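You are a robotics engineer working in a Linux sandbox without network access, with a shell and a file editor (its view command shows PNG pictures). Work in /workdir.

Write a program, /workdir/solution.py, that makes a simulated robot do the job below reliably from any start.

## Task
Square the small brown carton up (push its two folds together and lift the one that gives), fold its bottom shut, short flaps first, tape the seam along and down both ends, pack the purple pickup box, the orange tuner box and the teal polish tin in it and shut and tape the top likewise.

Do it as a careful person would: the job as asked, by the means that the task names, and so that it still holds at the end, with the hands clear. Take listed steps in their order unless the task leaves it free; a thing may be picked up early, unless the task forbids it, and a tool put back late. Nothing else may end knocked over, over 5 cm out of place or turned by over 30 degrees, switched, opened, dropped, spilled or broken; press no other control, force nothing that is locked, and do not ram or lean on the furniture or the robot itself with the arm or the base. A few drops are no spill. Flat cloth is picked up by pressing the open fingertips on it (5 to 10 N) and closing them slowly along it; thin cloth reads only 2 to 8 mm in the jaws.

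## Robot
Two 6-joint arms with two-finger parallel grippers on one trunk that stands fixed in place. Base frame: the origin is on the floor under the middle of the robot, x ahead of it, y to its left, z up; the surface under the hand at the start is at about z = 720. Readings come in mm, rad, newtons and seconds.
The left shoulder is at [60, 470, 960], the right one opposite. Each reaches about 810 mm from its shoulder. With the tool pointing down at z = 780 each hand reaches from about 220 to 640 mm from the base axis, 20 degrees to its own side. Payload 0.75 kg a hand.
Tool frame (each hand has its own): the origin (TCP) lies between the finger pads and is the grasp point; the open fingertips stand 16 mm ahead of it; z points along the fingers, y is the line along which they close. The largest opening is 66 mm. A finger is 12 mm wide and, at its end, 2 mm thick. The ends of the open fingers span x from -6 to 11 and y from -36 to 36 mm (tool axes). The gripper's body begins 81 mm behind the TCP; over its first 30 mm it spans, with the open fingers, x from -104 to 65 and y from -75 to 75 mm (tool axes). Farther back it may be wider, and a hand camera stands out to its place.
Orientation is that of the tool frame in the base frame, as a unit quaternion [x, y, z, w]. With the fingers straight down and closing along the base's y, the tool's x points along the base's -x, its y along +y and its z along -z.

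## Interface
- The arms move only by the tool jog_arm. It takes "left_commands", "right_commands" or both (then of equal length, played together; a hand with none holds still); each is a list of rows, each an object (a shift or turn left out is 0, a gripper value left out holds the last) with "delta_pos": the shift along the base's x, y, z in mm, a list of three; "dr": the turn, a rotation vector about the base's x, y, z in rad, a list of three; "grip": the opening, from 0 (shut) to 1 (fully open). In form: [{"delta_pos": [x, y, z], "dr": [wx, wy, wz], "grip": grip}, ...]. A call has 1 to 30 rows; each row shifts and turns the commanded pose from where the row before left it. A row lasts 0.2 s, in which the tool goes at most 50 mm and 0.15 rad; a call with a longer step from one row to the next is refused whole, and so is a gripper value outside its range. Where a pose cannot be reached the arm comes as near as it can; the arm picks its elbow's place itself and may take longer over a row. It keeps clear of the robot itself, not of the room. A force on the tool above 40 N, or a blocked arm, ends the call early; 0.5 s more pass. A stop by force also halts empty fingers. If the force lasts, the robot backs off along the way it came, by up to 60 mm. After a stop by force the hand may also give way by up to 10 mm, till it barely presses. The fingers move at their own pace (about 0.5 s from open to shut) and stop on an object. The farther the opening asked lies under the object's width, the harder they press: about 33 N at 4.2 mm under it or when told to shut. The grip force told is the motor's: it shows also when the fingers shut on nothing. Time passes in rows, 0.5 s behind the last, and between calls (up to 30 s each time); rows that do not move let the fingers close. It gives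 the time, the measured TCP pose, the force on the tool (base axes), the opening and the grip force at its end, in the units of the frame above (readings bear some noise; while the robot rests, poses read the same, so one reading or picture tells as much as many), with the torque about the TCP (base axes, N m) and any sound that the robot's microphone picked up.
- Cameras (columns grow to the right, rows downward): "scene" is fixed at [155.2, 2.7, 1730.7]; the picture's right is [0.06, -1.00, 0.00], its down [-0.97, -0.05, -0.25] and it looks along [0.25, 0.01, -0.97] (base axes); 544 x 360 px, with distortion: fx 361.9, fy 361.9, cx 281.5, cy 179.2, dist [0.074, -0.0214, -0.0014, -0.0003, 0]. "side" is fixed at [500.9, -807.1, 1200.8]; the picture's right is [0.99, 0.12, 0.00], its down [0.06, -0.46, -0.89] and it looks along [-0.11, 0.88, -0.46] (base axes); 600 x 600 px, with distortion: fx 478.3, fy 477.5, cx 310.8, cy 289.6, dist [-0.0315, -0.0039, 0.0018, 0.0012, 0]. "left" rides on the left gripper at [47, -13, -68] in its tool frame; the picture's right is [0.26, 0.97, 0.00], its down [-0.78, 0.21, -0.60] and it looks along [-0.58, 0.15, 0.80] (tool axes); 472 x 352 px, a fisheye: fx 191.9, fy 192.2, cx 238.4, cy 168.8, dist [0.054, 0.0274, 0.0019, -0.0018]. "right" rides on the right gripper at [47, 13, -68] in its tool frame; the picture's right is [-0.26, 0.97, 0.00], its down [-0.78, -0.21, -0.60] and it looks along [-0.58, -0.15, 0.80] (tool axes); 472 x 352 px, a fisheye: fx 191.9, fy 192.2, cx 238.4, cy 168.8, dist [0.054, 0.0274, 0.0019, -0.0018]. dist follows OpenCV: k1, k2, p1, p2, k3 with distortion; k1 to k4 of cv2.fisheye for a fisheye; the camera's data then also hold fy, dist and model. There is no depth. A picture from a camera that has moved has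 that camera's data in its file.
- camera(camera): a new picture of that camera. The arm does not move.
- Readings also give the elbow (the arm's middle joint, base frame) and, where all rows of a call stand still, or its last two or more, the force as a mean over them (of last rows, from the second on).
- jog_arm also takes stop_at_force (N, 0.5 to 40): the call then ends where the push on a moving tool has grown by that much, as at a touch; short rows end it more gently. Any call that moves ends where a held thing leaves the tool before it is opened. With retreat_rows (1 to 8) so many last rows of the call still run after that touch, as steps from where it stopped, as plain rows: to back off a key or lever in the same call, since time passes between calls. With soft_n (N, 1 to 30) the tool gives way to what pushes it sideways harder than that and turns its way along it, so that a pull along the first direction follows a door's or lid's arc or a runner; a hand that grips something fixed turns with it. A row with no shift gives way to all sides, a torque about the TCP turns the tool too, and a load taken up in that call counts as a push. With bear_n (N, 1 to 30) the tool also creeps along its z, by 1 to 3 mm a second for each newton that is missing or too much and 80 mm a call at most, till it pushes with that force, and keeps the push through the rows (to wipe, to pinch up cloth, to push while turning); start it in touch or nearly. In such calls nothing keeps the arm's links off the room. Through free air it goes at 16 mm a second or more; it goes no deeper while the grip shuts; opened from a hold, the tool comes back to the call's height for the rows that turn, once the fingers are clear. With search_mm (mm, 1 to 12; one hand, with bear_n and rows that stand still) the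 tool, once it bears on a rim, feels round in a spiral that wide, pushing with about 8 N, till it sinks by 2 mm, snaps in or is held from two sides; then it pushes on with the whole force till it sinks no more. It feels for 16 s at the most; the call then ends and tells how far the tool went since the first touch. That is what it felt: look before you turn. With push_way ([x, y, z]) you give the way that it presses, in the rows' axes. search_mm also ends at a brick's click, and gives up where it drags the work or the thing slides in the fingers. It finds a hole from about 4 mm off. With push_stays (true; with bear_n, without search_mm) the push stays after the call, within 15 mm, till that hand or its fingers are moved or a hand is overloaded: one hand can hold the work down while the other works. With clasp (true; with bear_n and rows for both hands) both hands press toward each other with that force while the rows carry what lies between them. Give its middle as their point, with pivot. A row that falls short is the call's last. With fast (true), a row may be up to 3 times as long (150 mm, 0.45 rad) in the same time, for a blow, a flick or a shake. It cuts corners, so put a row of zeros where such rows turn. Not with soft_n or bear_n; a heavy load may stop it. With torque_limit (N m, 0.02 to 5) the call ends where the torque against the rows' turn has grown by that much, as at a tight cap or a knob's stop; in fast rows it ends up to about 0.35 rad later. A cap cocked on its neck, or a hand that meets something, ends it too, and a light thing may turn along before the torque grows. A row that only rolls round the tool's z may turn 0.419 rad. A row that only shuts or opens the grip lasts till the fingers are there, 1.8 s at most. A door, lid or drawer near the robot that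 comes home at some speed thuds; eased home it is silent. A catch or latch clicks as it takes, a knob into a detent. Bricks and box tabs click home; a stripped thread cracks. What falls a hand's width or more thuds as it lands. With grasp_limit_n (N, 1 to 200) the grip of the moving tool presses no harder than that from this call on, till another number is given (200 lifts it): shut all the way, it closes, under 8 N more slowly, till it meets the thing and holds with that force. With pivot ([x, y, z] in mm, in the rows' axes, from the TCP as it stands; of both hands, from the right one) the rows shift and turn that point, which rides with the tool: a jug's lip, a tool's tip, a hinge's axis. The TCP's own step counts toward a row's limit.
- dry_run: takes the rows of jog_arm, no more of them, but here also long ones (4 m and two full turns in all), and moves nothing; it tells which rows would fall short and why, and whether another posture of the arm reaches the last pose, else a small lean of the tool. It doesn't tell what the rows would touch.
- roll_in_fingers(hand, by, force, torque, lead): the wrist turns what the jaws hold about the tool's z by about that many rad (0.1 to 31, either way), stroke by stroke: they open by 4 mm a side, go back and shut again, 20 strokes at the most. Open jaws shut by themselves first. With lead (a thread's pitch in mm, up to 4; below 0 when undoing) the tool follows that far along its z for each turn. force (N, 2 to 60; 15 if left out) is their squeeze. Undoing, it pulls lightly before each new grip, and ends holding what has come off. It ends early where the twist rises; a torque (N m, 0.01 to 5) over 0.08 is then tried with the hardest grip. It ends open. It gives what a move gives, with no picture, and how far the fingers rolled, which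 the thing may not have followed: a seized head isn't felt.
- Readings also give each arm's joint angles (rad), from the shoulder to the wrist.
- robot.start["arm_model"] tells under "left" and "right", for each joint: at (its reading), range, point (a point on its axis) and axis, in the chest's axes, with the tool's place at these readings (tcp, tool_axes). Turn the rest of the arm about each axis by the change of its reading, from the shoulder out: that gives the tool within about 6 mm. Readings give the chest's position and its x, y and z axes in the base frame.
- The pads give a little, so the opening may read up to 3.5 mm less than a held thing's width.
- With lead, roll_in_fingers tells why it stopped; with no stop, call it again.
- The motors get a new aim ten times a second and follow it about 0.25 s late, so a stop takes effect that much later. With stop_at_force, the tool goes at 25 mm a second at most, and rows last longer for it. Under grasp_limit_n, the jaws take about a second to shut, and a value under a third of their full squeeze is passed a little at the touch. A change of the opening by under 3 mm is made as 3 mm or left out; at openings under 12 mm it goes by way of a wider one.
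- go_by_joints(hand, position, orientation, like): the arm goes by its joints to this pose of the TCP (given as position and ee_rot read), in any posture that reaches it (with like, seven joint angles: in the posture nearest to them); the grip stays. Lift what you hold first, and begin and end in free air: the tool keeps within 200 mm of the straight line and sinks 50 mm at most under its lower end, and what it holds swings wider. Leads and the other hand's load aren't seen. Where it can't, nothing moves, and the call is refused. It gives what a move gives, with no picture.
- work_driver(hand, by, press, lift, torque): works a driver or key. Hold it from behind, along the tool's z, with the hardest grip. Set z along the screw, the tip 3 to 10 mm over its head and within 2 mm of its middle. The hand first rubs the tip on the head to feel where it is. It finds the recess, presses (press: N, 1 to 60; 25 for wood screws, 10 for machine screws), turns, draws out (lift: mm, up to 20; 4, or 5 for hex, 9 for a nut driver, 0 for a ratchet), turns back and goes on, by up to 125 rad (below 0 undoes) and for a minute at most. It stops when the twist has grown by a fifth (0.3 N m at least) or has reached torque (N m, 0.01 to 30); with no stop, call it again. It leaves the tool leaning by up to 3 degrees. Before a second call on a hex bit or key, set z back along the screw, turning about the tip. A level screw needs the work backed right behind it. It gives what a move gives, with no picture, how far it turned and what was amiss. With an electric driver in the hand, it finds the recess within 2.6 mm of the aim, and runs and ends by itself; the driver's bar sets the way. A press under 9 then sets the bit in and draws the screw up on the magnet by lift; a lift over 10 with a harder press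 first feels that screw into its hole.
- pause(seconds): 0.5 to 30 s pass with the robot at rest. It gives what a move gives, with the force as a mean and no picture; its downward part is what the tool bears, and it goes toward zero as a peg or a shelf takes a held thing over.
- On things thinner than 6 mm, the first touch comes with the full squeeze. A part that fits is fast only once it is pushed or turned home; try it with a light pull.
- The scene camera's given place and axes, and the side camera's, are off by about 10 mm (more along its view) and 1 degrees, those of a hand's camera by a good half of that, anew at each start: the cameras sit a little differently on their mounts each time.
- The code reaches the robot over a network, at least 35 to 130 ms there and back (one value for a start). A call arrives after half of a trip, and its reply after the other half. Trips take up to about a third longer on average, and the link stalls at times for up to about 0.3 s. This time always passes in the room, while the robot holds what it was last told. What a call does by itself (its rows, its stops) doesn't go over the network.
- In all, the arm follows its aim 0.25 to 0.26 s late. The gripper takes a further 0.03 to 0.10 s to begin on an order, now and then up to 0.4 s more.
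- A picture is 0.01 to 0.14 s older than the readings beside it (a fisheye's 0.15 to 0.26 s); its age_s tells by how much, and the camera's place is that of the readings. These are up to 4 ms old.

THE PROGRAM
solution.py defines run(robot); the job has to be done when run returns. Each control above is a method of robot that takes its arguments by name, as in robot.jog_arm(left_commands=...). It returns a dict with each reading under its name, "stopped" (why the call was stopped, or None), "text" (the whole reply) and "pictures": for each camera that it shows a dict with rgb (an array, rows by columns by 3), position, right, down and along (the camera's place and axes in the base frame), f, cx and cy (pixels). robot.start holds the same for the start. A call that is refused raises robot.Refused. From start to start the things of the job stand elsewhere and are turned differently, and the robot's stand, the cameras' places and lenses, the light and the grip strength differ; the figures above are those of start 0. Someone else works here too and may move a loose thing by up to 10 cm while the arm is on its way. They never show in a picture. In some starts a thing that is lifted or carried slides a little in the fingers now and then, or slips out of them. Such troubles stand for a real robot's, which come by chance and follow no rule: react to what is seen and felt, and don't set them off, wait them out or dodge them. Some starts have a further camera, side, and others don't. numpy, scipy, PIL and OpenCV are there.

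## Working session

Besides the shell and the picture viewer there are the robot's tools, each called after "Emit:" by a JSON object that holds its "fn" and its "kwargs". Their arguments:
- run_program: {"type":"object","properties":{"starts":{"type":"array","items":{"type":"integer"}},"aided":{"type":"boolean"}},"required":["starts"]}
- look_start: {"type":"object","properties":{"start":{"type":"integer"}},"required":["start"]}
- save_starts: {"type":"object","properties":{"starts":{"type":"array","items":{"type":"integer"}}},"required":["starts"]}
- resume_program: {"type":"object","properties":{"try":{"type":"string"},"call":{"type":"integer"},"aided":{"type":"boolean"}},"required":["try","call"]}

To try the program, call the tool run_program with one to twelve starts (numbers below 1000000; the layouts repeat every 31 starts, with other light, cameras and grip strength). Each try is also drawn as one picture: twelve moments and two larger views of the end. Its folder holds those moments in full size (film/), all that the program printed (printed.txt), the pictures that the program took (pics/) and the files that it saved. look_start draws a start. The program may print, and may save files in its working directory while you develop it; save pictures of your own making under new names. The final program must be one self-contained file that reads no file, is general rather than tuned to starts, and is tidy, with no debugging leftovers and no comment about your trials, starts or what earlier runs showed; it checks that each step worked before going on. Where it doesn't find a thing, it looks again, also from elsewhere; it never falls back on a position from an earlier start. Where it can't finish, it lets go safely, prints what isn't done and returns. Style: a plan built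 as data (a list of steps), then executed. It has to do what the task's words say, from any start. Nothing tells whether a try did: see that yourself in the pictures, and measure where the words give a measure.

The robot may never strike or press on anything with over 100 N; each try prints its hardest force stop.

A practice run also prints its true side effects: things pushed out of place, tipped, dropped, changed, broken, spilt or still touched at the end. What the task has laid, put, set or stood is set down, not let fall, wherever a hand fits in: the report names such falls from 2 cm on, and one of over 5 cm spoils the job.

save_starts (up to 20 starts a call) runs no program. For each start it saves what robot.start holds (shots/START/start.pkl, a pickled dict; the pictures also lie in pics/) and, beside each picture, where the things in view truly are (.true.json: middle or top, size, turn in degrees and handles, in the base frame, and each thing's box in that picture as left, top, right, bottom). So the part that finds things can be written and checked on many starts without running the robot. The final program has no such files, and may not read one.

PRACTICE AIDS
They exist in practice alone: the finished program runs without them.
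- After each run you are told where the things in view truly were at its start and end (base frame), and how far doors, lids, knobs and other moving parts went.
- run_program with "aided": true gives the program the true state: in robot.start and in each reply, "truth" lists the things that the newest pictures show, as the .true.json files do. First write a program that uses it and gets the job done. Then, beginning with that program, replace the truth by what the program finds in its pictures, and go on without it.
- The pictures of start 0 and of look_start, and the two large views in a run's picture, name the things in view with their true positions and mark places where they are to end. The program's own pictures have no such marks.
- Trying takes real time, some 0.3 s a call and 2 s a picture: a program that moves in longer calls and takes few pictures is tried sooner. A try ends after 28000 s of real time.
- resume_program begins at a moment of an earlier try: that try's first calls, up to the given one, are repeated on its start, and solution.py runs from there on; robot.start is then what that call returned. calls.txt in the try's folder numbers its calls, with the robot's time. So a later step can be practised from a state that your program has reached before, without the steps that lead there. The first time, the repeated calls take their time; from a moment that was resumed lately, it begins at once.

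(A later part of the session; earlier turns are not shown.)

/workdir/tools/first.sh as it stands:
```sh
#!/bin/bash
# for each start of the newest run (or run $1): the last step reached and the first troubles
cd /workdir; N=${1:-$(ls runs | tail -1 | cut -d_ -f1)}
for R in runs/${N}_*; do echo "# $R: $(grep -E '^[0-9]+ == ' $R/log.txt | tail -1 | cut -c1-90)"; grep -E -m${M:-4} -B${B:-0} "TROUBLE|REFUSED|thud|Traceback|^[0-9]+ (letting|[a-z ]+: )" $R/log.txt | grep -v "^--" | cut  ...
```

Emit:
{"fn": "run_program", "kwargs": {"starts": [110,116,120,96,150,121,122,123,132,137,138,125], "aided": true}}

```text
start 110: the program ran to its end; ended at 1744 s after 967 calls; force stops 0; side effects: none; picture: runs/094_start110/film.png
truly, at the start (base frame, mm): purple pickup box middle [298.0, 127.0, 749.0], turned 118.0 degrees; small brown carton inside top [432.0, -177.0, 793.0], turned 129.0 degrees; orange tuner box middle [385.0, 166.0, 751.0], turned 111.0 degrees; teal polish tin middle [471.0, 206.0, 754.0], turned 115.0 degrees; small brown carton left wall middle [419.0, -232.0, 728.0], turned to 2.0 degrees (shut 90.0, open 0.0); small brown carton left top flap middle [356.0, -284.0, 728.0], turned to 0.0 degrees (shut 90.0, open 0.0); small brown carton front top flap middle [330.0, -260.0, 722.0], turned to 0.0 degrees (shut 90.0, open 0.0); small brown carton left bottom flap middle [483.0, -180.0, 728.0], turned to 0.0 degrees (shut 90.0, open 0.0); small brown carton front bottom flap middle [464.0, -150.0, 722.0], turned to 0.0 degrees (shut 90.0, open 0.0); small brown carton back wall middle [308.0, -97.0, 731.0], turned to 178.0 degrees (shut 90.0, open 0.0); small brown carton back top flap middle [242.0, -152.0, 731.0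], turned to 0.0 degrees (shut 90.0, open 0.0); small brown carton back bottom flap middle [375.0, -42.0, 731.0], turned to 0.0 degrees (shut 90.0, open 0.0); small brown carton right wall middle [286.0, -69.0, 724.0], turned to 2.0 degrees (shut 90.0, open 0.0); small brown carton right top flap middle [222.0, -122.0, 724.0], turned to -0.0 degrees (shut 90.0, open 0.0); small brown carton right bottom flap middle [350.0, -17.0, 724.0], turned to -0.0 degrees (shut 90.0, open 0.0); order board middle [385.0, 166.0, 724.0], turned 115.0 degrees
truly, at the end (base frame, mm): small brown carton middle [326.0, -175.0, 772.0], turned 124.0 degrees; purple pickup box middle [412.0, -163.0, 747.0], turned 33.0 degrees; small brown carton inside top [386.0, -135.0, 728.0], turned 124.0 degrees; teal polish tin middle [412.0, -94.0, 775.0], turned 77.0 degrees; red tape gun middle [387.0, -534.0, 749.0], turned 22.0 degrees; small brown carton front top flap middle [325.0, -175.0, 859.0], turned to -1.5 degrees (shut 90.0, open 0.0)
truly, parts that move: small brown carton left wall turns from 90 (shut) to 0 (open) degrees: 2 at the start, 2 to 135 on the way, 87.3 at the end; small brown carton left top flap turns from 90 (shut) to 0 (open) degrees: 0 at the start, 0 to 103.3 on the way, 59.2 at the end; small brown carton front top flap turns from 90 (shut) to 0 (open) degrees: 0 at the start, -1.5 to 2.5 on the way, -1.5 at the end; small brown carton left bottom flap turns from 90 (shut) to 0 (open) degrees: 0 at the start, -4 to 124 on the way, 89.7 at the end; small brown carton front bottom flap turns from 90 (shut) to 0 (open) degrees: 0 at the start, -0.1 to 90.3 on the way, 90 at the end; small brown carton back wall turns from 90 (shut) to 0 (open) degrees: 178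 at the start, 45 to 178 on the way, 92.7 at the end; small brown carton back top flap turns from 90 (shut) to 0 (open) degrees: 0 at the start, -1.9 to 3 on the way, -0 at the end; small brown carton back bottom flap turns from 90 (shut) to 0 (open) degrees: 0 at the start, -1.1 to 90.3 on the way, 90 at the end

start 116: the program ran to its end; ended at 1689 s after 850 calls; force stops 0; side effects: none; picture: runs/094_start116/film.png
truly, at the start (base frame, mm): small brown carton middle [413.0, -207.0, 722.0], turned -103.0 degrees; purple pickup box middle [481.0, 12.0, 749.0], turned -161.0 degrees; small brown carton inside top [370.0, -197.0, 793.0], turned -103.0 degrees; orange tuner box middle [454.0, 103.0, 751.0], turned -168.0 degrees; teal polish tin middle [427.0, 194.0, 754.0], turned -164.0 degrees; order board middle [454.0, 103.0, 724.0], turned -164.0 degrees; small brown carton back bottom flap middle [298.0, -325.0, 731.0], turned to 0.0 degrees (shut 90.0, open 0.0); small brown carton back wall middle [383.0, -344.0, 731.0], turned to 178.0 degrees (shut 90.0, open 0.0); small brown carton front bottom flap middle [329.0, -188.0, 722.0], turned to 0.0 degrees (shut 90.0, open 0.0); small brown carton left bottom flap middle [340.0, -155.0, 728.0], turned to 0.0 degrees (shut 90.0, open 0.0); small brown carton left wall middle [421.0, -173.0, 728.0], turned to 2.0 degrees (shut 90.0, open 0.0); small brown carton back top flap middle [467.0, -363.0, 731.0], turned to 0.0 degrees (shut 90.0, open 0.0); small brown carton front top flap middle [497.0, -226.0, 722.0], turned to 0.0 degrees (shut 90.0, open 0.0); small brown carton left top flap middle [501.0, -191.0, 728.0], turned to 0.0 degrees (shut 90.0, open 0.0); red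 tape gun middle [372.0, -564.0, 749.0], turned 21.0 degrees
truly, at the end (base frame, mm): small brown carton middle [333.0, -216.0, 772.0], turned 128.0 degrees; purple pickup box middle [432.0, -219.0, 747.0], turned 33.0 degrees; small brown carton inside top [390.0, -172.0, 728.0], turned 128.0 degrees; orange tuner box middle [348.0, -109.0, 750.0], turned -138.0 degrees; teal polish tin middle [409.0, -149.0, 748.0], turned 173.0 degrees; red tape gun middle [377.0, -555.0, 749.0], turned 22.0 degrees
truly, parts that move: small brown carton back bottom flap turns from 90 (shut) to 0 (open) degrees: 0 at the start, -1.4 to 90.3 on the way, 90 at the end; small brown carton back wall turns from 90 (shut) to 0 (open) degrees: 178 at the start, 45 to 178 on the way, 92.3 at the end; small brown carton front bottom flap turns from 90 (shut) to 0 (open) degrees: 0 at the start, -0.1 to 90.3 on the way, 90 at the end; small brown carton left bottom flap turns from 90 (shut) to 0 (open) degrees: 0 at the start, -4.5 to 124.1 on the way, 89.7 at the end; small brown carton left wall turns from 90 (shut) to 0 (open) degrees: 2 at the start, 2 to 135 on the way, 87.7 at the end; small brown carton back top flap turns from 90 (shut) to 0 (open) degrees: 0 at the start, -0.9 to 90.4 on the way, 90.3 at the end; small brown carton front top flap turns from 90 (shut) to 0 (open) degrees: 0 at the start, -2.6 to 90.3 on the way, 90.2 at the end; small brown carton left top flap turns from 90 (shut) to 0 (open) degrees: 0 at the start, 0 to 124.2 on the way, 90 at the end

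start 120: the program ran to its end; ended at 1717 s after 917 calls; force stops 0; side effects: none; picture: runs/094_start120/film.png
truly, at the start (base frame, mm): small brown carton middle [401.0, -125.0, 722.0], turned -102.0 degrees; purple pickup box middle [515.0, 130.0, 749.0], turned 154.0 degrees; small brown carton inside top [357.0, -116.0, 793.0], turned -102.0 degrees; orange tuner box middle [561.0, 213.0, 751.0], turned 147.0 degrees; teal polish tin middle [607.0, 296.0, 754.0], turned 151.0 degrees; small brown carton back wall middle [373.0, -262.0, 731.0], turned to 178.0 degrees (shut 90.0, open 0.0); small brown carton back top flap middle [458.0, -279.0, 731.0], turned to 0.0 degrees (shut 90.0, open 0.0); small brown carton right wall middle [366.0, -297.0, 724.0], turned to 2.0 degrees (shut 90.0, open 0.0); small brown carton front top flap middle [486.0, -142.0, 722.0], turned to 0.0 degrees (shut 90.0, open 0.0); small brown carton right top flap middle [447.0, -313.0, 724.0], turned to -0.0 degrees (shut 90.0, open 0.0); small brown carton left wall middle [408.0, -91.0, 728.0], turned to 2.0 degrees (shut 90.0, open 0.0); small brown carton back bottom flap middle [288.0, -245.0, 731.0], turned to 0.0 degrees (shut 90.0, open 0.0); small brown carton left top flap middle [489.0, -107.0, 728.0], turned to 0.0 degrees (shut 90.0, open 0.0); small brown carton right bottom flap middle [285.0, -280.0, 724.0], turned to -0.0 degrees (shut 90.0, open 0.0); small brown carton front bottom flap middle [316.0, -108.0, 722.0], turned to 0.0 degrees (shut 90.0, open 0.0); small brown carton left bottom flap middle [327.0, -74.0, 728.0], turned to 0.0 degrees (shut 90.0, open 0.0)
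truly, at the end (base frame, mm): small brown carton middle [326.0, -198.0, 772.0], turned 127.0 degrees; small brown carton inside top [383.0, -155.0, 728.0], turned 127.0 degrees; red tape gun middle [481.0, -496.0, 749.0], turned 20.0 degrees
truly, parts that move: small brown carton back wall turns from 90 (shut) to 0 (open) degrees: 178 at the start, 45 to 178 on the way, 92.6 at the end; small brown carton back top flap turns from 90 (shut) to 0 (open) degrees: 0 at the start, -0.5 to 90.3 on the way, 90.3 at the end; small brown carton right wall turns from 90 (shut) to 0 (open) degrees: 2 at the start, 2 to 135 on the way, 87.4 at the end; small brown carton front top flap turns from 90 (shut) to 0 (open) degrees: 0 at the start, -2.9 to 90.3 on the way, 90.2 at the end; small brown carton right top flap turns from 90 (shut) to 0 (open) degrees: -0 at the start, -3.4 to 117.6 on the way, 90 at the end; small brown carton left wall turns from 90 (shut) to 0 (open) degrees: 2 at the start, 2 to 135 on the way, 87.4 at the end; small brown carton back bottom flap turns from 90 (shut) to 0 (open) degrees: 0 at the start, -0.6 to 90.3 on the way, 90 at the end; small brown carton left top flap turns from 90 (shut) to 0 (open) degrees: 0 at the start, 0 to 124.2 on the way, 90 at the end

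start 96: the program ran to its end; ended at 1706 s after 896 calls; force stops 0; side effects: none; picture: runs/094_start96/film.png
truly, at the start (base frame, mm): small brown carton middle [373.0, -180.0, 722.0], turned -89.0 degrees; purple pickup box middle [289.0, 46.0, 749.0], turned 128.0 degrees; small brown carton inside top [328.0, -181.0, 793.0], turned -89.0 degrees; orange tuner box middle [367.0, 101.0, 751.0], turned 121.0 degrees; teal polish tin middle [444.0, 156.0, 754.0], turned 125.0 degrees; order board middle [367.0, 101.0, 724.0], turned 125.0 degrees; small brown carton back wall middle [376.0, -320.0, 731.0], turned to 178.0 degrees (shut 90.0, open 0.0); small brown carton back top flap middle [462.0, -318.0, 731.0], turned to 0.0 degrees (shut 90.0, open 0.0); small brown carton front top flap middle [459.0, -178.0, 722.0], turned to 0.0 degrees (shut 90.0, open 0.0); small brown carton left wall middle [372.0, -145.0, 728.0], turned to 2.0 degrees (shut 90.0, open 0.0); small brown carton left top flap middle [454.0, -143.0, 728.0], turned to 0.0 degrees (shut 90.0, open 0.0); small brown carton right wall middle [376.0, -355.0, 724.0], turned to 2.0 degrees (shut 90.0, open 0.0); small brown carton right top flap middle [459.0, -353.0, 724.0], turned to -0.0 degrees (shut 90.0, open 0.0); small brown carton back bottom flap middle [289.0, -321.0, 731.0], turned to 0.0 degrees (shut 90.0, open 0.0); small brown carton front bottom flap middle [286.0, -182.0, 722.0], turned to 0.0 degrees (shut 90.0, open 0.0); small brown carton left bottom flap middle [289.0, -146.0, 728.0], turned to 0.0 degrees (shut 90.0, open 0.0)
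truly, at the end (base frame, mm): small brown carton middle [336.0, -201.0, 772.0], turned 128.0 degrees; red tape gun middle [368.0, -553.0, 749.0], turned 21.0 degrees
truly, parts that move: small brown carton back wall turns from 90 (shut) to 0 (open) degrees: 178 at the start, 45 to 178 on the way, 92.7 at the end; small brown carton back top flap turns from 90 (shut) to 0 (open) degrees: 0 at the start, -2.5 to 90.4 on the way, 90.3 at the end; small brown carton front top flap turns from 90 (shut) to 0 (open) degrees: 0 at the start, -3 to 90.3 on the way, 90.2 at the end; small brown carton left wall turns from 90 (shut) to 0 (open) degrees: 2 at the start, 2 to 135 on the way, 87.3 at the end; small brown carton left top flap turns from 90 (shut) to 0 (open) degrees: 0 at the start, 0 to 124.8 on the way, 90 at the end; small brown carton right wall turns from 90 (shut) to 0 (open) degrees: 2 at the start, 2 to 135 on the way, 87.3 at the end; small brown carton right top flap turns from 90 (shut) to 0 (open) degrees: -0 at the start, -2.3 to 116.1 on the way, 90 at the end; small brown carton back bottom flap turns from 90 (shut) to 0 (open) degrees: 0 at the start, 0 to 90.3 on the way, 90 at the end

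start 150: the program ran to its end; ended at 1666 s after 898 calls; force stops 0; side effects: none; picture: runs/094_start150/film.png
truly, at the start (base frame, mm): small brown carton middle [327.0, -172.0, 722.0], turned -69.0 degrees; purple pickup box middle [476.0, 259.0, 749.0], turned -19.0 degrees; small brown carton inside top [285.0, -188.0, 793.0], turned -69.0 degrees; orange tuner box middle [440.0, 171.0, 751.0], turned -26.0 degrees; teal polish tin middle [404.0, 83.0, 754.0], turned -22.0 degrees; small brown carton left wall middle [315.0, -139.0, 728.0], turned to 2.0 degrees (shut 90.0, open 0.0); small brown carton left bottom flap middle [238.0, -168.0, 728.0], turned to 0.0 degrees (shut 90.0, open 0.0); small brown carton left top flap middle [391.0, -109.0, 728.0], turned to 0.0 degrees (shut 90.0, open 0.0); small brown carton front bottom flap middle [246.0, -203.0, 722.0], turned to 0.0 degrees (shut 90.0, open 0.0); small brown carton front top flap middle [408.0, -141.0, 722.0], turned to 0.0 degrees (shut 90.0, open 0.0); order board middle [440.0, 171.0, 724.0], turned -22.0 degrees; small brown carton back wall middle [377.0, -302.0, 731.0], turned to 178.0 degrees (shut 90.0, open 0.0); small brown carton back bottom flap middle [296.0, -333.0, 731.0], turned to 0.0 degrees (shut 90.0, open 0.0); small brown carton back top flap middle [458.0, -272.0, 731.0], turned to 0.0 degrees (shut 90.0, open 0.0)
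truly, at the end (base frame, mm): small brown carton middle [328.0, -190.0, 772.0], turned 128.0 degrees; red tape gun middle [362.0, -509.0, 749.0], turned 9.0 degrees
truly, parts that move: small brown carton left wall turns from 90 (shut) to 0 (open) degrees: 2 at the start, 2 to 135 on the way, 87.2 at the end; small brown carton left bottom flap turns from 90 (shut) to 0 (open) degrees: 0 at the start, -3.9 to 124.1 on the way, 89.7 at the end; small brown carton left top flap turns from 90 (shut) to 0 (open) degrees: 0 at the start, 0 to 124.4 on the way, 90 at the end; small brown carton front bottom flap turns from 90 (shut) to 0 (open) degrees: 0 at the start, 0 to 90.4 on the way, 90 at the end; small brown carton front top flap turns from 90 (shut) to 0 (open) degrees: 0 at the start, -1.4 to 90.3 on the way, 90.2 at the end; small brown carton back wall turns from 90 (shut) to 0 (open) degrees: 178 at the start, 45 to 178 on the way, 92.8 at the end; small brown carton back bottom flap turns from 90 (shut) to 0 (open) degrees: 0 at the start, -0.9 to 90.3 on the way, 90 at the end; small brown carton back top flap turns from 90 (shut) to 0 (open) degrees: 0 at the start, -2.9 to 90.4 on the way, 90.3 at the end

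start 121: the program ran to its end; ended at 1820 s after 922 calls; force stops 0; side effects: none; picture: runs/094_start121/film.png
truly, at the start (base frame, mm): small brown carton middle [358.0, -152.0, 722.0], turned -98.0 degrees; purple pickup box middle [338.0, 170.0, 749.0], turned 66.0 degrees; small brown carton inside top [314.0, -146.0, 793.0], turned -98.0 degrees; orange tuner box middle [423.0, 127.0, 751.0], turned 59.0 degrees; teal polish tin middle [508.0, 84.0, 754.0], turned 63.0 degrees; order board middle [423.0, 127.0, 724.0], turned 63.0 degrees; small brown carton back wall middle [339.0, -290.0, 731.0], turned to 178.0 degrees (shut 90.0, open 0.0); small brown carton back top flap middle [424.0, -302.0, 731.0], turned to 0.0 degrees (shut 90.0, open 0.0); small brown carton right wall middle [334.0, -325.0, 724.0], turned to 2.0 degrees (shut 90.0, open 0.0); small brown carton back bottom flap middle [253.0, -279.0, 731.0], turned to 0.0 degrees (shut 90.0, open 0.0); small brown carton right top flap middle [416.0, -336.0, 724.0], turned to -0.0 degrees (shut 90.0, open 0.0); small brown carton right bottom flap middle [252.0, -314.0, 724.0], turned to -0.0 degrees (shut 90.0, open 0.0); small brown carton front top flap middle [443.0, -164.0, 722.0], turned to 0.0 degrees (shut 90.0, open 0.0); small brown carton left wall middle [363.0, -117.0, 728.0], turned to 2.0 degrees (shut 90.0, open 0.0); small brown carton left top flap middle [444.0, -128.0, 728.0], turned to 0.0 degrees (shut 90.0, open 0.0); small brown carton front bottom flap middle [272.0, -140.0, 722.0], turned to 0.0 degrees (shut 90.0, open 0.0)
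truly, at the end (base frame, mm): small brown carton middle [336.0, -200.0, 772.0], turned 128.0 degrees; small brown carton inside top [393.0, -156.0, 728.0], turned 128.0 degrees; red tape gun middle [408.0, -511.0, 749.0], turned -25.0 degrees
truly, parts that move: small brown carton back wall turns from 90 (shut) to 0 (open) degrees: 178 at the start, 45 to 178 on the way, 92.7 at the end; small brown carton back top flap turns from 90 (shut) to 0 (open) degrees: 0 at the start, -1.1 to 90.3 on the way, 90.3 at the end; small brown carton right wall turns from 90 (shut) to 0 (open) degrees: 2 at the start, 2 to 135 on the way, 87.3 at the end; small brown carton back bottom flap turns from 90 (shut) to 0 (open) degrees: 0 at the start, -2.3 to 90.3 on the way, 90 at the end; small brown carton right top flap turns from 90 (shut) to 0 (open) degrees: -0 at the start, -2.4 to 113.7 on the way, 90 at the end; small brown carton right bottom flap turns from 90 (shut) to 0 (open) degrees: -0 at the start, -5 to 121.4 on the way, 89.7 at the end; small brown carton front top flap turns from 90 (shut) to 0 (open) degrees: 0 at the start, -4 to 90.3 on the way, 90.3 at the end; small brown carton left wall turns from 90 (shut) to 0 (open) degrees: 2 at the start, 2 to 135 on the way, 87.3 at the end

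start 122: the program ran to its end; ended at 1855 s after 1006 calls; force stops 0; side effects: none; picture: runs/094_start122/film.png
truly, at the start (base frame, mm): purple pickup box middle [568.0, 150.0, 749.0], turned -90.0 degrees; small brown carton inside top [412.0, -115.0, 793.0], turned -79.0 degrees; orange tuner box middle [473.0, 154.0, 751.0], turned -97.0 degrees; teal polish tin middle [378.0, 159.0, 754.0], turned -93.0 degrees; small brown carton back bottom flap middle [397.0, -260.0, 731.0], turned to 0.0 degrees (shut 90.0, open 0.0); small brown carton front bottom flap middle [371.0, -123.0, 722.0], turned to 0.0 degrees (shut 90.0, open 0.0); small brown carton right bottom flap middle [407.0, -294.0, 724.0], turned to -0.0 degrees (shut 90.0, open 0.0); small brown carton left bottom flap middle [368.0, -88.0, 728.0], turned to 0.0 degrees (shut 90.0, open 0.0); small brown carton back wall middle [481.0, -244.0, 731.0], turned to 178.0 degrees (shut 90.0, open 0.0); small brown carton left wall middle [449.0, -72.0, 728.0], turned to 2.0 degrees (shut 90.0, open 0.0); small brown carton back top flap middle [566.0, -228.0, 731.0], turned to 0.0 degrees (shut 90.0, open 0.0); small brown carton front top flap middle [540.0, -91.0, 722.0], turned to 0.0 degrees (shut 90.0, open 0.0); small brown carton right top flap middle [569.0, -264.0, 724.0], turned to -0.0 degrees (shut 90.0, open 0.0); small brown carton left top flap middle [530.0, -57.0, 728.0], turned to 0.0 degrees (shut 90.0, open 0.0); order board middle [473.0, 154.0, 724.0], turned -93.0 degrees; red tape gun middle [404.0, -452.0, 749.0], turned -14.0 degrees
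truly, at the end (base frame, mm): small brown carton middle [321.0, -194.0, 772.0], turned 128.0 degrees; red tape gun middle [418.0, -461.0, 749.0], turned -19.0 degrees
truly, parts that move: small brown carton back bottom flap turns from 90 (shut) to 0 (open) degrees: 0 at the start, -0.5 to 90.3 on the way, 90 at the end; small brown carton front bottom flap turns from 90 (shut) to 0 (open) degrees: 0 at the start, 0 to 90.4 on the way, 90 at the end; small brown carton right bottom flap turns from 90 (shut) to 0 (open) degrees: -0 at the start, -4.9 to 116.7 on the way, 89.7 at the end; small brown carton left bottom flap turns from 90 (shut) to 0 (open) degrees: 0 at the start, -4.2 to 124.5 on the way, 89.7 at the end; small brown carton back wall turns from 90 (shut) to 0 (open) degrees: 178 at the start, 45 to 178 on the way, 92.8 at the end; small brown carton left wall turns from 90 (shut) to 0 (open) degrees: 2 at the start, 2 to 135 on the way, 87.2 at the end; small brown carton back top flap turns from 90 (shut) to 0 (open) degrees: 0 at the start, -0.8 to 90.3 on the way, 90.3 at the end; small brown carton front top flap turns from 90 (shut) to 0 (open) degrees: 0 at the start, -5.8 to 90.3 on the way, 90.2 at the end

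start 123: the program ran to its end; ended at 1706 s after 910 calls; force stops 0; side effects: none; picture: runs/094_start123/film.png
truly, at the start (base frame, mm): small brown carton middle [362.0, -124.0, 722.0], turned -121.0 degrees; purple pickup box middle [289.0, 128.0, 749.0], turned 138.0 degrees; small brown carton inside top [324.0, -101.0, 793.0], turned -121.0 degrees; orange tuner box middle [356.0, 195.0, 751.0], turned 131.0 degrees; teal polish tin middle [423.0, 263.0, 754.0], turned 135.0 degrees; small brown carton left wall middle [380.0, -94.0, 728.0], turned to 2.0 degrees (shut 90.0, open 0.0); small brown carton left top flap middle [450.0, -137.0, 728.0], turned to 0.0 degrees (shut 90.0, open 0.0); small brown carton front top flap middle [435.0, -169.0, 722.0], turned to 0.0 degrees (shut 90.0, open 0.0); small brown carton back wall middle [289.0, -244.0, 731.0], turned to 178.0 degrees (shut 90.0, open 0.0); small brown carton back top flap middle [362.0, -289.0, 731.0], turned to 0.0 degrees (shut 90.0, open 0.0); small brown carton left bottom flap middle [310.0, -51.0, 728.0], turned to 0.0 degrees (shut 90.0, open 0.0); small brown carton front bottom flap middle [288.0, -79.0, 722.0], turned to 0.0 degrees (shut 90.0, open 0.0); small brown carton right top flap middle [341.0, -317.0, 724.0], turned to -0.0 degrees (shut 90.0, open 0.0); small brown carton right wall middle [270.0, -274.0, 724.0], turned to 2.0 degrees (shut 90.0, open 0.0); order board middle [356.0, 195.0, 724.0], turned 135.0 degrees; small brown carton back bottom flap middle [215.0, -199.0, 731.0], turned to 0.0 degrees (shut 90.0, open 0.0)
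truly, at the end (base frame, mm): small brown carton middle [339.0, -190.0, 772.0], turned 128.0 degrees; red tape gun middle [374.0, -453.0, 749.0], turned 23.0 degrees
truly, parts that move: small brown carton left wall turns from 90 (shut) to 0 (open) degrees: 2 at the start, 2 to 135 on the way, 87.2 at the end; small brown carton left top flap turns from 90 (shut) to 0 (open) degrees: 0 at the start, 0 to 124.8 on the way, 90 at the end; small brown carton front top flap turns from 90 (shut) to 0 (open) degrees: 0 at the start, -1.9 to 90.3 on the way, 90.2 at the end; small brown carton back wall turns from 90 (shut) to 0 (open) degrees: 178 at the start, 45 to 178 on the way, 92.8 at the end; small brown carton back top flap turns from 90 (shut) to 0 (open) degrees: 0 at the start, -0.8 to 90.3 on the way, 90.3 at the end; small brown carton left bottom flap turns from 90 (shut) to 0 (open) degrees: 0 at the start, -4.1 to 124.1 on the way, 89.7 at the end; small brown carton front bottom flap turns from 90 (shut) to 0 (open) degrees: 0 at the start, 0 to 90.3 on the way, 90 at the end; small brown carton right top flap turns from 90 (shut) to 0 (open) degrees: -0 at the start, -1.9 to 116.9 on the way, 90 at the end

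start 132: the program ran to its end; ended at 1718 s after 939 calls; force stops 0; side effects: none; picture: runs/094_start132/film.png
truly, at the start (base frame, mm): small brown carton middle [357.0, -88.0, 722.0], turned -96.0 degrees; purple pickup box middle [477.0, 131.0, 749.0], turned -122.0 degrees; small brown carton inside top [313.0, -84.0, 793.0], turned -96.0 degrees; orange tuner box middle [399.0, 186.0, 751.0], turned -129.0 degrees; teal polish tin middle [322.0, 241.0, 754.0], turned -125.0 degrees; small brown carton back wall middle [342.0, -228.0, 731.0], turned to 178.0 degrees (shut 90.0, open 0.0); small brown carton back top flap middle [428.0, -237.0, 731.0], turned to 0.0 degrees (shut 90.0, open 0.0); order board middle [399.0, 186.0, 724.0], turned -125.0 degrees; small brown carton front top flap middle [443.0, -98.0, 722.0], turned to 0.0 degrees (shut 90.0, open 0.0); small brown carton left wall middle [361.0, -54.0, 728.0], turned to 2.0 degrees (shut 90.0, open 0.0); small brown carton right wall middle [338.0, -263.0, 724.0], turned to 2.0 degrees (shut 90.0, open 0.0); small brown carton left top flap middle [443.0, -62.0, 728.0], turned to 0.0 degrees (shut 90.0, open 0.0); small brown carton right top flap middle [420.0, -271.0, 724.0], turned to -0.0 degrees (shut 90.0, open 0.0); small brown carton back bottom flap middle [256.0, -218.0, 731.0], turned to 0.0 degrees (shut 90.0, open 0.0); small brown carton front bottom flap middle [271.0, -79.0, 722.0], turned to 0.0 degrees (shut 90.0, open 0.0); small brown carton left bottom flap middle [279.0, -45.0, 728.0], turned to 0.0 degrees (shut 90.0, open 0.0)
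truly, at the end (base frame, mm): small brown carton middle [331.0, -199.0, 772.0], turned 127.0 degrees; red tape gun middle [389.0, -555.0, 749.0], turned -37.0 degrees
truly, parts that move: small brown carton back wall turns from 90 (shut) to 0 (open) degrees: 178 at the start, 45 to 178 on the way, 92.7 at the end; small brown carton back top flap turns from 90 (shut) to 0 (open) degrees: 0 at the start, -1.8 to 90.3 on the way, 90.3 at the end; small brown carton front top flap turns from 90 (shut) to 0 (open) degrees: 0 at the start, -2.5 to 90.3 on the way, 90.3 at the end; small brown carton left wall turns from 90 (shut) to 0 (open) degrees: 2 at the start, 2 to 135 on the way, 87.3 at the end; small brown carton right wall turns from 90 (shut) to 0 (open) degrees: 2 at the start, 2 to 135 on the way, 87.3 at the end; small brown carton left top flap turns from 90 (shut) to 0 (open) degrees: 0 at the start, 0 to 124.7 on the way, 90 at the end; small brown carton right top flap turns from 90 (shut) to 0 (open) degrees: -0 at the start, -2.6 to 114.3 on the way, 90 at the end; small brown carton back bottom flap turns from 90 (shut) to 0 (open) degrees: 0 at the start, -0.8 to 90.3 on the way, 90 at the end

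start 137: the program ran to its end; ended at 1673 s after 871 calls; force stops 0; side effects: none; picture: runs/094_start137/film.png
truly, at the start (base frame, mm): purple pickup box middle [379.0, 175.0, 749.0], turned 77.0 degrees; small brown carton inside top [395.0, -150.0, 793.0], turned -103.0 degrees; orange tuner box middle [470.0, 148.0, 751.0], turned 70.0 degrees; teal polish tin middle [561.0, 122.0, 754.0], turned 74.0 degrees; order board middle [470.0, 148.0, 724.0], turned 74.0 degrees; small brown carton back bottom flap middle [324.0, -277.0, 731.0], turned to 0.0 degrees (shut 90.0, open 0.0); small brown carton back wall middle [408.0, -296.0, 731.0], turned to 178.0 degrees (shut 90.0, open 0.0); small brown carton front bottom flap middle [354.0, -140.0, 722.0], turned to 0.0 degrees (shut 90.0, open 0.0); small brown carton right bottom flap middle [320.0, -312.0, 724.0], turned to -0.0 degrees (shut 90.0, open 0.0); small brown carton left bottom flap middle [366.0, -107.0, 728.0], turned to 0.0 degrees (shut 90.0, open 0.0); small brown carton right wall middle [400.0, -330.0, 724.0], turned to 2.0 degrees (shut 90.0, open 0.0); small brown carton left wall middle [446.0, -125.0, 728.0], turned to 2.0 degrees (shut 90.0, open 0.0); small brown carton back top flap middle [492.0, -315.0, 731.0], turned to 0.0 degrees (shut 90.0, open 0.0); small brown carton right top flap middle [481.0, -348.0, 724.0], turned to -0.0 degrees (shut 90.0, open 0.0); small brown carton front top flap middle [523.0, -178.0, 722.0], turned to 0.0 degrees (shut 90.0, open 0.0); small brown carton left top flap middle [527.0, -143.0, 728.0], turned to 0.0 degrees (shut 90.0, open 0.0)
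truly, at the end (base frame, mm): small brown carton middle [333.0, -193.0, 772.0], turned 127.0 degrees; red tape gun middle [392.0, -528.0, 749.0], turned 11.0 degrees
truly, parts that move: small brown carton back bottom flap turns from 90 (shut) to 0 (open) degrees: 0 at the start, -1 to 90.3 on the way, 90 at the end; small brown carton back wall turns from 90 (shut) to 0 (open) degrees: 178 at the start, 45 to 178 on the way, 92.7 at the end; small brown carton front bottom flap turns from 90 (shut) to 0 (open) degrees: 0 at the start, -0.1 to 90.4 on the way, 90 at the end; small brown carton right bottom flap turns from 90 (shut) to 0 (open) degrees: -0 at the start, -5.1 to 122.2 on the way, 89.7 at the end; small brown carton left bottom flap turns from 90 (shut) to 0 (open) degrees: 0 at the start, -4.1 to 124.9 on the way, 89.7 at the end; small brown carton right wall turns from 90 (shut) to 0 (open) degrees: 2 at the start, 2 to 135 on the way, 87.3 at the end; small brown carton left wall turns from 90 (shut) to 0 (open) degrees: 2 at the start, 2 to 135 on the way, 87.3 at the end; small brown carton back top flap turns from 90 (shut) to 0 (open) degrees: 0 at the start, -0.8 to 90.3 on the way, 90.3 at the end

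start 138: the program ran to its end; ended at 1790 s after 930 calls; force stops 0; side effects: none; picture: runs/094_start138/film.png
truly, at the start (base frame, mm): purple pickup box middle [416.0, 273.0, 749.0], turned 17.0 degrees; small brown carton inside top [360.0, -153.0, 793.0], turned -95.0 degrees; orange tuner box middle [440.0, 181.0, 751.0], turned 10.0 degrees; teal polish tin middle [463.0, 89.0, 754.0], turned 14.0 degrees; small brown carton left bottom flap middle [326.0, -115.0, 728.0], turned to 0.0 degrees (shut 90.0, open 0.0); order board middle [440.0, 181.0, 724.0], turned 14.0 degrees; small brown carton front bottom flap middle [319.0, -149.0, 722.0], turned to 0.0 degrees (shut 90.0, open 0.0); small brown carton left wall middle [408.0, -122.0, 728.0], turned to 2.0 degrees (shut 90.0, open 0.0); small brown carton back bottom flap middle [307.0, -289.0, 731.0], turned to 0.0 degrees (shut 90.0, open 0.0); small brown carton left top flap middle [490.0, -129.0, 728.0], turned to 0.0 degrees (shut 90.0, open 0.0); small brown carton back wall middle [393.0, -296.0, 731.0], turned to 178.0 degrees (shut 90.0, open 0.0); small brown carton front top flap middle [491.0, -164.0, 722.0], turned to 0.0 degrees (shut 90.0, open 0.0); small brown carton right bottom flap middle [307.0, -324.0, 724.0], turned to -0.0 degrees (shut 90.0, open 0.0); small brown carton right wall middle [389.0, -331.0, 724.0], turned to 2.0 degrees (shut 90.0, open 0.0); small brown carton back top flap middle [479.0, -304.0, 731.0], turned to 0.0 degrees (shut 90.0, open 0.0)
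truly, at the end (base frame, mm): small brown carton middle [335.0, -194.0, 772.0], turned 127.0 degrees; red tape gun middle [421.0, -518.0, 749.0], turned 16.0 degrees
truly, parts that move: small brown carton left bottom flap turns from 90 (shut) to 0 (open) degrees: 0 at the start, -2.5 to 124.5 on the way, 89.7 at the end; small brown carton front bottom flap turns from 90 (shut) to 0 (open) degrees: 0 at the start, 0 to 90.3 on the way, 90 at the end; small brown carton left wall turns from 90 (shut) to 0 (open) degrees: 2 at the start, 2 to 135 on the way, 87.2 at the end; small brown carton back bottom flap turns from 90 (shut) to 0 (open) degrees: 0 at the start, -0.9 to 90.3 on the way, 90 at the end; small brown carton left top flap turns from 90 (shut) to 0 (open) degrees: 0 at the start, 0 to 125.1 on the way, 90 at the end; small brown carton back wall turns from 90 (shut) to 0 (open) degrees: 178 at the start, 45 to 178 on the way, 92.8 at the end; small brown carton front top flap turns from 90 (shut) to 0 (open) degrees: 0 at the start, -1.3 to 90.3 on the way, 90.2 at the end; small brown carton right bottom flap turns from 90 (shut) to 0 (open) degrees: -0 at the start, -5.2 to 122 on the way, 89.7 at the end

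start 125: the program ran to its end; ended at 1681 s after 889 calls; force stops 0; side effects: none; picture: runs/094_start125/film.png
truly, at the start (base frame, mm): small brown carton middle [452.0, -95.0, 722.0], turned -93.0 degrees; purple pickup box middle [311.0, 111.0, 749.0], turned -176.0 degrees; small brown carton inside top [408.0, -92.0, 794.0], turned -93.0 degrees; orange tuner box middle [309.0, 206.0, 751.0], turned 177.0 degrees; teal polish tin middle [307.0, 301.0, 754.0], turned -179.0 degrees; order board middle [309.0, 206.0, 724.0], turned -179.0 degrees; small brown carton left bottom flap middle [372.0, -55.0, 728.0], turned to 0.0 degrees (shut 90.0, open 0.0); small brown carton front bottom flap middle [366.0, -90.0, 722.0], turned to -0.0 degrees (shut 90.0, open 0.0); small brown carton back bottom flap middle [359.0, -230.0, 731.0], turned to 0.0 degrees (shut 90.0, open 0.0); small brown carton left wall middle [454.0, -60.0, 728.0], turned to 2.0 degrees (shut 90.0, open 0.0); small brown carton right bottom flap middle [361.0, -265.0, 724.0], turned to -0.0 degrees (shut 90.0, open 0.0); small brown carton back wall middle [445.0, -234.0, 731.0], turned to 178.0 degrees (shut 90.0, open 0.0); small brown carton left top flap middle [537.0, -64.0, 728.0], turned to 0.0 degrees (shut 90.0, open 0.0); small brown carton front top flap middle [539.0, -99.0, 722.0], turned to -0.0 degrees (shut 90.0, open 0.0); small brown carton back top flap middle [531.0, -239.0, 731.0], turned to 0.0 degrees (shut 90.0, open 0.0)
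truly, at the end (base frame, mm): small brown carton middle [329.0, -193.0, 772.0], turned 127.0 degrees; red tape gun middle [442.0, -491.0, 749.0], turned 10.0 degrees
truly, parts that move: small brown carton left bottom flap turns from 90 (shut) to 0 (open) degrees: 0 at the start, -3.3 to 124.4 on the way, 89.7 at the end; small brown carton front bottom flap turns from 90 (shut) to 0 (open) degrees: -0 at the start, -0 to 90.3 on the way, 90 at the end; small brown carton back bottom flap turns from 90 (shut) to 0 (open) degrees: 0 at the start, -2.3 to 90.3 on the way, 90 at the end; small brown carton left wall turns from 90 (shut) to 0 (open) degrees: 2 at the start, 2 to 135 on the way, 87.2 at the end; small brown carton right bottom flap turns from 90 (shut) to 0 (open) degrees: -0 at the start, -4.9 to 115 on the way, 89.7 at the end; small brown carton back wall turns from 90 (shut) to 0 (open) degrees: 178 at the start, 45 to 178 on the way, 92.8 at the end; small brown carton left top flap turns from 90 (shut) to 0 (open) degrees: 0 at the start, 0 to 125.1 on the way, 90 at the end; small brown carton front top flap turns from 90 (shut) to 0 (open) degrees: -0 at the start, -3.1 to 90.3 on the way, 90.2 at the end
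```

```bash
cd /workdir; cp -r src bak_src_094; M=4 W=190 tools/first.sh 094; python3 tools/tape2.py 094 | tail -30
```

```text
# runs/094_start110: 897 == 12 fold the long top flaps t1655
581 pack the purple box: stopped in row 8 (right hand): the held thing left the tool; the commanded pose is now the measured one
581 TROUBLE [('pack', 2567), ('move', 369), ('send', 364)] 
712 pack the orange box: stopped in row 7 (right hand): the held thing left the tool; the commanded pose is now the measured one
712 TROUBLE [('pack', 2567), ('move', 369), ('send', 364)] [(651, 'purple pickup box'), (665, 'purple pickup box')]
# runs/094_start116: 850 == end t1688 cpu164 [(568, 'orange tuner box'), (635, 'purple pickup box'), (635, 'ora
80 square the carton up: a pose was out of reach
80 TROUBLE [('square_up', 1643), ('lay_out', 1633), ('drag', 1585), ('settle', 383)] 
140 stand it on end: the carton has moved
140 TROUBLE [('stand_up', 1710), ('check', 1419)] 
# runs/094_start120: 917 == end t1717 cpu196 [(632, 'teal polish tin'), (646, 'purple pickup box'), (646, 'oran
# runs/094_start121: 922 == end t1820 cpu210 [(524, 'purple pickup box'), (529, 'purple pickup box'), (665, 'pu
# runs/094_start122: 1006 == end t1855 cpu229 [(748, 'purple pickup box'), (748, 'orange tuner box'), (748, 'te
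317 tape the bottom: stopped in row 6 (right hand): the held thing left the tool; the commanded pose is now the measured one
317 TROUBLE [('tape', 2318), ('take_gun', 2103), ('move', 369), ('send', 364)] 
# runs/094_start123: 910 == end t1706 cpu206 [(668, 'purple pickup box'), (668, 'orange tuner box'), (668, 'tea
# runs/094_start125: 889 == end t1681 cpu203 [(652, 'purple pickup box'), (652, 'orange tuner box'), (652, 'tea
# runs/094_start132: 939 == end t1718 cpu215 [(496, 'purple pickup box'), (673, 'teal polish tin'), (686, 'purp
522 pack the orange box: a finger has landed on the orange box
522 TROUBLE [('pack', 2560), ('pass_on', 2514), ('pick', 2467)] [(496, 'purple pickup box')]
547 pack the orange box: a finger has landed on the orange box
547 TROUBLE [('pack', 2560), ('pass_on', 2514), ('pick', 2467)] [(496, 'purple pickup box')]
# runs/094_start137: 871 == end t1673 cpu191 [(502, 'purple pickup box'), (634, 'purple pickup box'), (634, 'or
# runs/094_start138: 930 == end t1789 cpu203 [(541, 'purple pickup box'), (597, 'orange tuner box'), (674, 'pur
# runs/094_start150: 898 == end t1665 cpu200 [(657, 'purple pickup box'), (657, 'orange tuner box'), (657, 'tea
482 pack the purple box: stopped in row 5 (right hand): the held thing left the tool; the commanded pose is now the measured one
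482 TROUBLE [('pack', 2567), ('move', 369), ('send', 364)] 
521 pack the purple box: stopped in row 11 (right hand): the held thing left the tool; the commanded pose is now the measured one
521 TROUBLE [('pack', 2578), ('shove_to_end', 2546), ('move', 369), ('send', 364)] 
# runs/094_start96: 896 == end t1706 cpu192 [(547, 'orange tuner box'), (578, 'orange tuner box'), (584, 'oran
110@383 <0,2> w3 w5 <-3,3> t-2 t-1 t1 t-1 t-5 <541,-844> e-7 e-5 e-4 e-4 S e-4!125 s12 l12 r12
116@319 <-3,-1> w2 w3 <-1,-1> t-3 t-5 t-1 t3 t3 <5,-7> e-4 e-4 e-2 S s12 l12 r12
116@757 <0,-2> w5 S w3 <-1,-1> t-1 t-1 t0 <5,-7> e-2 e-2 S e1 S s12 l12 r12
120@295 <-5,-5> w-6 w-4 <-1,-2> t-2 t-2 t2 t-2 t-4 <13,2> e-6 e-5 e-5 S s12 l12 r12
120@815 <-2,-4> w-6 S w-3 <-1,-2> t-6 t-6 t-5 t-3 t-1 <13,5> e-3 e4 S e2 S s12 l12 r12
121@320 <2,0> w-2 w3 <-1,3> t-1 t-2 t1 t3 t0 <731,-1214> e-8 e-7 e-4 S s12 l12 r12
121@818 <1,-1> S w5 S w8 <-2,2> t-4 t-3 t3 t2 t0 <749,-1088> e-1 e-3 S e1 S s12 l12 r12
122@312 TROUBLE send
122@404 <-2,-2> w4 w5 <-2,1> t-7 t-8 t-8 t-6 t-8 <564,-726> e-13 e-13 e-9 S s12 l12 r12
122@902 <-3,-2> w1 S w3 <-2,1> t-1 t-2 t-2 t2 t1 <2,-1> e-6 e-8 S e-6 S s12 l12 r12
123@296 <0,3> w-2 w-1 <-4,5> t-2 t-1 t-1 t-2 t-9 <563,-797> e-8 e-7 e-8 e-6 S s12 l12 r12
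123@809 <1,0> w-7 S w-3 <-3,4> t-4 t-3 t-5 t-5 t-5 <825,-875> e-4 e-4 S e-3 S s12 l12 r12
125@292 <-1,-3> w1 w3 <-4,2> t5 t3 t0 t0 <466,-892> e-8 e-5 e-7 S s12 l12 r12
125@788 <-3,-5> w2 S w2 <-4,3> t6 t4 t3 t6 t5 <695,-881> e5 e7 S e10 S s12 l12 r12
132@291 <2,-1> w3 w5 <-1,0> t1 t1 t3 t4 t3 <3,0> e-3 e-3 e-1 S s12 l12 r12
132@839 <1,-3> w2 S w5 <-2,1> t0 t-1 t4 t1 t0 <3,2> e-7 e-8 S e-8 S e-8 e-8!125 s12 l12 r12
137@295 <-1,-1> w2 w5 <-2,1> t1 t-1 t3 t3 t2 <451,-626> e0 e-1 e2 S s12 l12 r12
137@771 <-1,-2> w9 S w11 <-2,2> t4 t3 t6 t6 t6 <9,-1> e2 e5 S e6 S s12 l12 r12
138@325 <0,-1> w5 w4 <-2,3> t-3 t-4 t-3 t-11 t-7 <445,-372> e-8 e-7 e-3 S s12 l12 r12
138@827 <-1,1> w-1 S w3 <-1,1> t-3 t-3 t-5 t-8 t-6 <524,-426> e-11 e-11 S e-12 S s12 l12 r12
150@287 <-4,3> w1 w0 <-3,4> t0 t1 t2 t2 t0 <304,-383> e-5 e-5 e-2 S e-5!124 s12 l12 r12
150@796 <-1,0> w2 S w5 <-3,2> t-1 t-3 t-5 t-6 t-6 <163,-217> e-13 e-13 S e-13 S s12 l12 r12
96@327 <-1,-3> w0 w-6 w-4 <-3,2> t0 t1 t0 t0 t-6 <1,6> e-8 e-10 e-10 e-9 S e-8 e-8!124 s12 l12 r12
96@797 <0,-3> w0 S w1 <-3,1> t1 t3 t-2 t-5 t-4 <1,8> e-9 e-5 S e-7 S e-8!124 s12 l12 r12
```

```bash
cd /workdir && awk '$1>=540' runs/094_start110/log.txt | cut -c1-210 | grep -v "look carton" | head -90
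```

```text
543  look purple m0.81 n94 err [0 -1 0]
547  look purple m0.82 n94 err [0 -1 0]
547  spot [295 -16 214] 180 0 0 0.28
550  close purple box 1.40 [-1 -1 0]
554 astride l e[-2 1 -1] f[0 0 2] o66 in [-1 3 11] C [-332 96] z [729.0, 769.0] tilt 0 dy1 C[419 -192] d-55 
555 held l e[-2 2 -2] f[-1 0 5] o54 in [-2 1 10] C [-332 94] z [729.0, 769.0] tilt 0 dy1 C[419 -192] d-55 
559 low l e[-3 1 -3] f[3 -5 -5] o54 in [-3 1 10] C [-219 -1] z [726.0, 772.0] tilt 3 dy0 C[419 -192] d-55 
562 down l e[2 -3 4] f[-3 6 3] o54 in [-3 0 10] C [-215 -1] z [720.0, 764.0] tilt 4 dy0 C[419 -192] d-55 
563 open l e[1 -3 4] f[0 1 0] o66 in [-5 1 12] C [-216 -1] z [720.0, 760.0] tilt 0 dy0 C[419 -192] d-55 
569  look purple m0.79 n89 err [-1 0 0]
573  look purple m0.78 n89 err [-1 0 0]
576  close purple box 1.37 [0 1 0]
579 astride r e[1 0 -1] f[-2 -2 2] o66 in [26 -1 5] C [-216 -1] z [720.0, 760.0] tilt 0 dy0 C[419 -192] d-55 
580 held r e[2 0 -1] f[-2 -3 5] o54 in [27 0 5] C [-216 -1] z [720.0, 760.0] tilt 0 dy0 C[419 -192] d-55 
581  ! stopped in row 8 (right hand): the held thing left the tool; the commanded pose is now the measured one 
581 pack the purple box: stopped in row 8 (right hand): the held thing left the tool; the commanded pose is now the measured one
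581 TROUBLE [('pack', 2567), ('move', 369), ('send', 364)] 
586  l e[0 0 0] f[1 1 0] r e[0 0 0] f[0 1 1] o0 C[419 -192 772] d-55 th87
596  look purple m0.82 n92 err [-1 0 -1]
600  look purple m0.82 n92 err [-1 0 -1]
600  spot [295 -16 34] 180 24 -12 0.94
603  close purple box 1.29 [1 -2 0]
607 astride l e[3 1 0] f[-1 4 2] o66 in [6 3 10] C [-190 33] z [720.0, 760.0] tilt 0 dy1 C[419 -192] d-55 
608 held l e[3 0 -1] f[-2 5 1] o58 in [6 1 10] C [-187 34] z [720.0, 760.0] tilt 0 dy1 C[419 -192] d-55 
612 low l e[-2 1 -3] f[3 -4 -4] o54 in [10 0 14] C [-218 -1] z [720.0, 766.0] tilt 3 dy0 C[419 -192] d-55 
619 down l e[2 -5 4] f[-3 6 4] o54 in [9 0 12] C [-199 -7] z [720.0, 763.0] tilt 3 dy0 C[419 -192] d-55 
620 open l e[2 -4 1] f[-3 5 0] o66 in [9 0 12] C [-199 -7] z [720.0, 760.0] tilt 0 dy0 C[419 -192] d-55 
627  look purple m0.71 n87 err [-1 0 -1]
631  look purple m0.73 n87 err [-1 0 -1]
634  close purple box 1.30 [1 2 0]
637 astride r e[0 -2 0] f[-1 -2 2] o66 in [25 0 5] C [-199 -7] z [720.0, 760.0] tilt 0 dy0 C[419 -192] d-55 
638 held r e[1 0 0] f[-2 -3 2] o54 in [25 0 5] C [-199 -6] z [720.0, 760.0] tilt 0 dy0 C[419 -192] d-55 
641 over r e[0 0 -1] f[1 0 -5] o54 in [26 2 6] C [8 6] z [907.0, 949.0] tilt 1 dy0 C[419 -192] d-55 
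644 inside r e[-1 -1 -2] f[2 2 -4] o54 in [25 2 5] C [8 5] z [793.0, 835.0] tilt 1 dy0 C[419 -192] d-55 
646 down r e[1 -2 -1] f[-1 1 -2] o54 in [25 2 4] C [10 4] z [733.0, 775.0] tilt 1 dy0 C[419 -192] d-55 
647 open r e[1 -2 -1] f[0 0 2] o66 in [29 3 12] C [9 5] z [724.0, 767.0] tilt 4 dy0 C[419 -192] d-55 
649 again r e[0 0 -2] f[1 1 2] o55 in [30 1 12] C [10 4] z [724.0, 767.0] tilt 4 dy-1 C[419 -192] d-55 
650 at end r e[0 2 0] f[-2 -1 -1] o54 in [29 2 16] C [35 5] z [723.0, 795.0] tilt 20 dy1 C[431 -207] d-52 
651 open r e[1 2 1] f[-1 0 0] o66 in [33 3 28] C [38 7] z [727.0, 767.0] tilt 0 dy1 C[432 -208] d-53 
657  look purple m0.76 n28 err [0 0 0]
657 == 9 pack the orange box t1251
664 near l e[-1 0 -2] f[-2 3 1] o39 r e[2 -3 -2] f[-1 -2 0] o42 C[431 -206 772] d-52 th87
665 shoved l e[2 1 -3] f[4 0 -1] o40 r e[3 -6 -2] f[4 -6 -3] o39 C[421 -194 772] d-52 th87
675  look orange m0.73 n94 err [-1 -1 -1]
679  look orange m0.75 n94 err [-1 -1 -1]
679  spot [295 -8 180] 180 12 0 0.18
682  close orange box 1.20 [1 0 0]
685 astride l e[-1 -1 0] f[-2 2 2] o66 in [4 2 14] C [-303 201] z [729.0, 774.0] tilt 0 dy1 C[419 -191] d-52 
686 held l e[0 -2 0] f[-2 2 4] o49 in [6 0 13] C [-304 200] z [729.0, 774.0] tilt 0 dy1 C[419 -191] d-52 
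690 low l e[-2 -1 -1] f[1 -2 -4] o49 in [5 1 14] C [-222 12] z [729.0, 777.0] tilt 2 dy0 C[419 -191] d-52 
693 down l e[2 -5 3] f[-2 5 5] o49 in [5 1 14] C [-219 12] z [720.0, 767.0] tilt 2 dy0 C[419 -191] d-52 
694 open l e[1 -6 1] f[0 1 2] o66 in [4 2 14] C [-219 12] z [720.0, 765.0] tilt 0 dy-1 C[419 -191] d-52 
700  look orange m0.70 n89 err [1 0 0]
704  look orange m0.72 n89 err [1 0 0]
707  close orange box 1.11 [-1 -1 0]
710 astride r e[-1 0 1] f[-2 -4 1] o66 in [24 1 5] C [-219 12] z [720.0, 765.0] tilt 0 dy0 C[419 -191] d-52 
711 held r e[0 1 0] f[-2 -5 2] o49 in [24 1 4] C [-219 13] z [720.0, 765.0] tilt 0 dy1 C[419 -191] d-52 
712  ! stopped in row 7 (right hand): the held thing left the tool; the commanded pose is now the measured one 
712 pack the orange box: stopped in row 7 (right hand): the held thing left the tool; the commanded pose is now the measured one
712 TROUBLE [('pack', 2567), ('move', 369), ('send', 364)] [(651, 'purple pickup box'), (665, 'purple pickup box')]
717  l e[0 0 0] f[1 1 1] r e[0 -1 0] f[-1 -4 0] o0 C[419 -191 772] d-52 th87
727  look orange m0.75 n88 err [-1 0 0]
731  look orange m0.76 n88 err [-1 0 0]
731  spot [295 -8 180] 180 12 -12 0.56
734  close orange box 1.22 [0 -1 0]
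738 astride l e[1 1 0] f[-1 3 1] o66 in [3 2 15] C [-197 28] z [720.0, 765.0] tilt 0 dy1 C[419 -191] d-52 
739 held l e[2 0 0] f[-2 4 2] o52 in [5 2 14] C [-197 28] z [720.0, 765.0] tilt 0 dy0 C[419 -191] d-52 
743 low l e[-3 0 -2] f[1 0 -1] o52 in [5 2 15] C [-224 13] z [724.0, 778.0] tilt 11 dy1 C[419 -191] d-52 
746 down l e[1 -2 3] f[-2 6 2] o51 in [4 2 14] C [-224 15] z [720.0, 772.0] tilt 9 dy1 C[419 -191] d-52 
747 open l e[-1 -3 2] f[-2 4 0] o66 in [4 5 18] C [-226 16] z [720.0, 765.0] tilt 0 dy1 C[419 -191] d-52 
753  look orange m0.73 n90 err [-1 -1 -1]
757  look orange m0.74 n90 err [-1 -1 -1]
760  close orange box 1.15 [0 -1 0]
764 astride r e[0 -1 0] f[-2 -3 2] o66 in [24 2 4] C [-226 16] z [720.0, 765.0] tilt 0 dy0 C[419 -191] d-52 
765 held r e[1 1 -1] f[-3 -4 1] o49 in [24 2 3] C [-226 17] z [720.0, 765.0] tilt 0 dy0 C[419 -191] d-52 
768 over r e[-1 0 -2] f[3 3 -4] o49 in [24 2 4] C [-20 5] z [906.0, 955.0] tilt 2 dy0 C[419 -191] d-52 
770 inside r e[0 1 1] f[-2 -2 -2] o49 in [25 1 3] C [-20 5] z [795.0, 844.0] tilt 2 dy0 C[419 -191] d-52 
772 down r e[-4 4 2] f[-2 1 2] o48 in [24 1 3] C [-24 5] z [736.0, 784.0] tilt 2 dy0 C[419 -191] d-53 
773 open r e[-4 5 2] f[1 1 0] o62 in [30 -2 13] C [-24 4] z [724.0, 774.0] tilt 6 dy-1 C[420 -192] d-53 
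777 again r e[0 -2 -1] f[3 2 0] o50 in [30 1 14] C [-27 3] z [724.0, 773.0] tilt 5 dy3 C[420 -192] d-53 
778 at end r e[0 -3 -2] f[1 -2 -1] o50 in [30 1 16] C [-62 3] z [727.0, 790.0] tilt 19 dy2 C[418 -189] d-53 
779 open r e[-1 -3 -1] f[1 -2 0] o66 in [33 0 25] C [-66 3] z [727.0, 772.0] tilt 0 dy4 C[418 -189] d-53 
785  look orange m0.88 n12 err [0 1 -1]
785 == 10 pack the tin t1450
789  look tin m0.68 n137 err [1 -2 0]
793  look tin m0.68 n137 err [1 -2 0]
793  spot [295 10 0] 60 0 0 0.00
796  close tin 1.62 [-2 0 0]
800 astride l e[-2 0 -1] f[0 -1 1] o66 in [-3 -2 16] C [-283 289] z [729.0, 779.0] tilt 0 dy55 C[418 -189] d-53 
801 held l e[-2 0 -1] f[1 0 4] o51 in [-3 0 16] C [-285 288] z [729.0, 779.0] tilt 0 dy53 C[418 -189] d-53 
```

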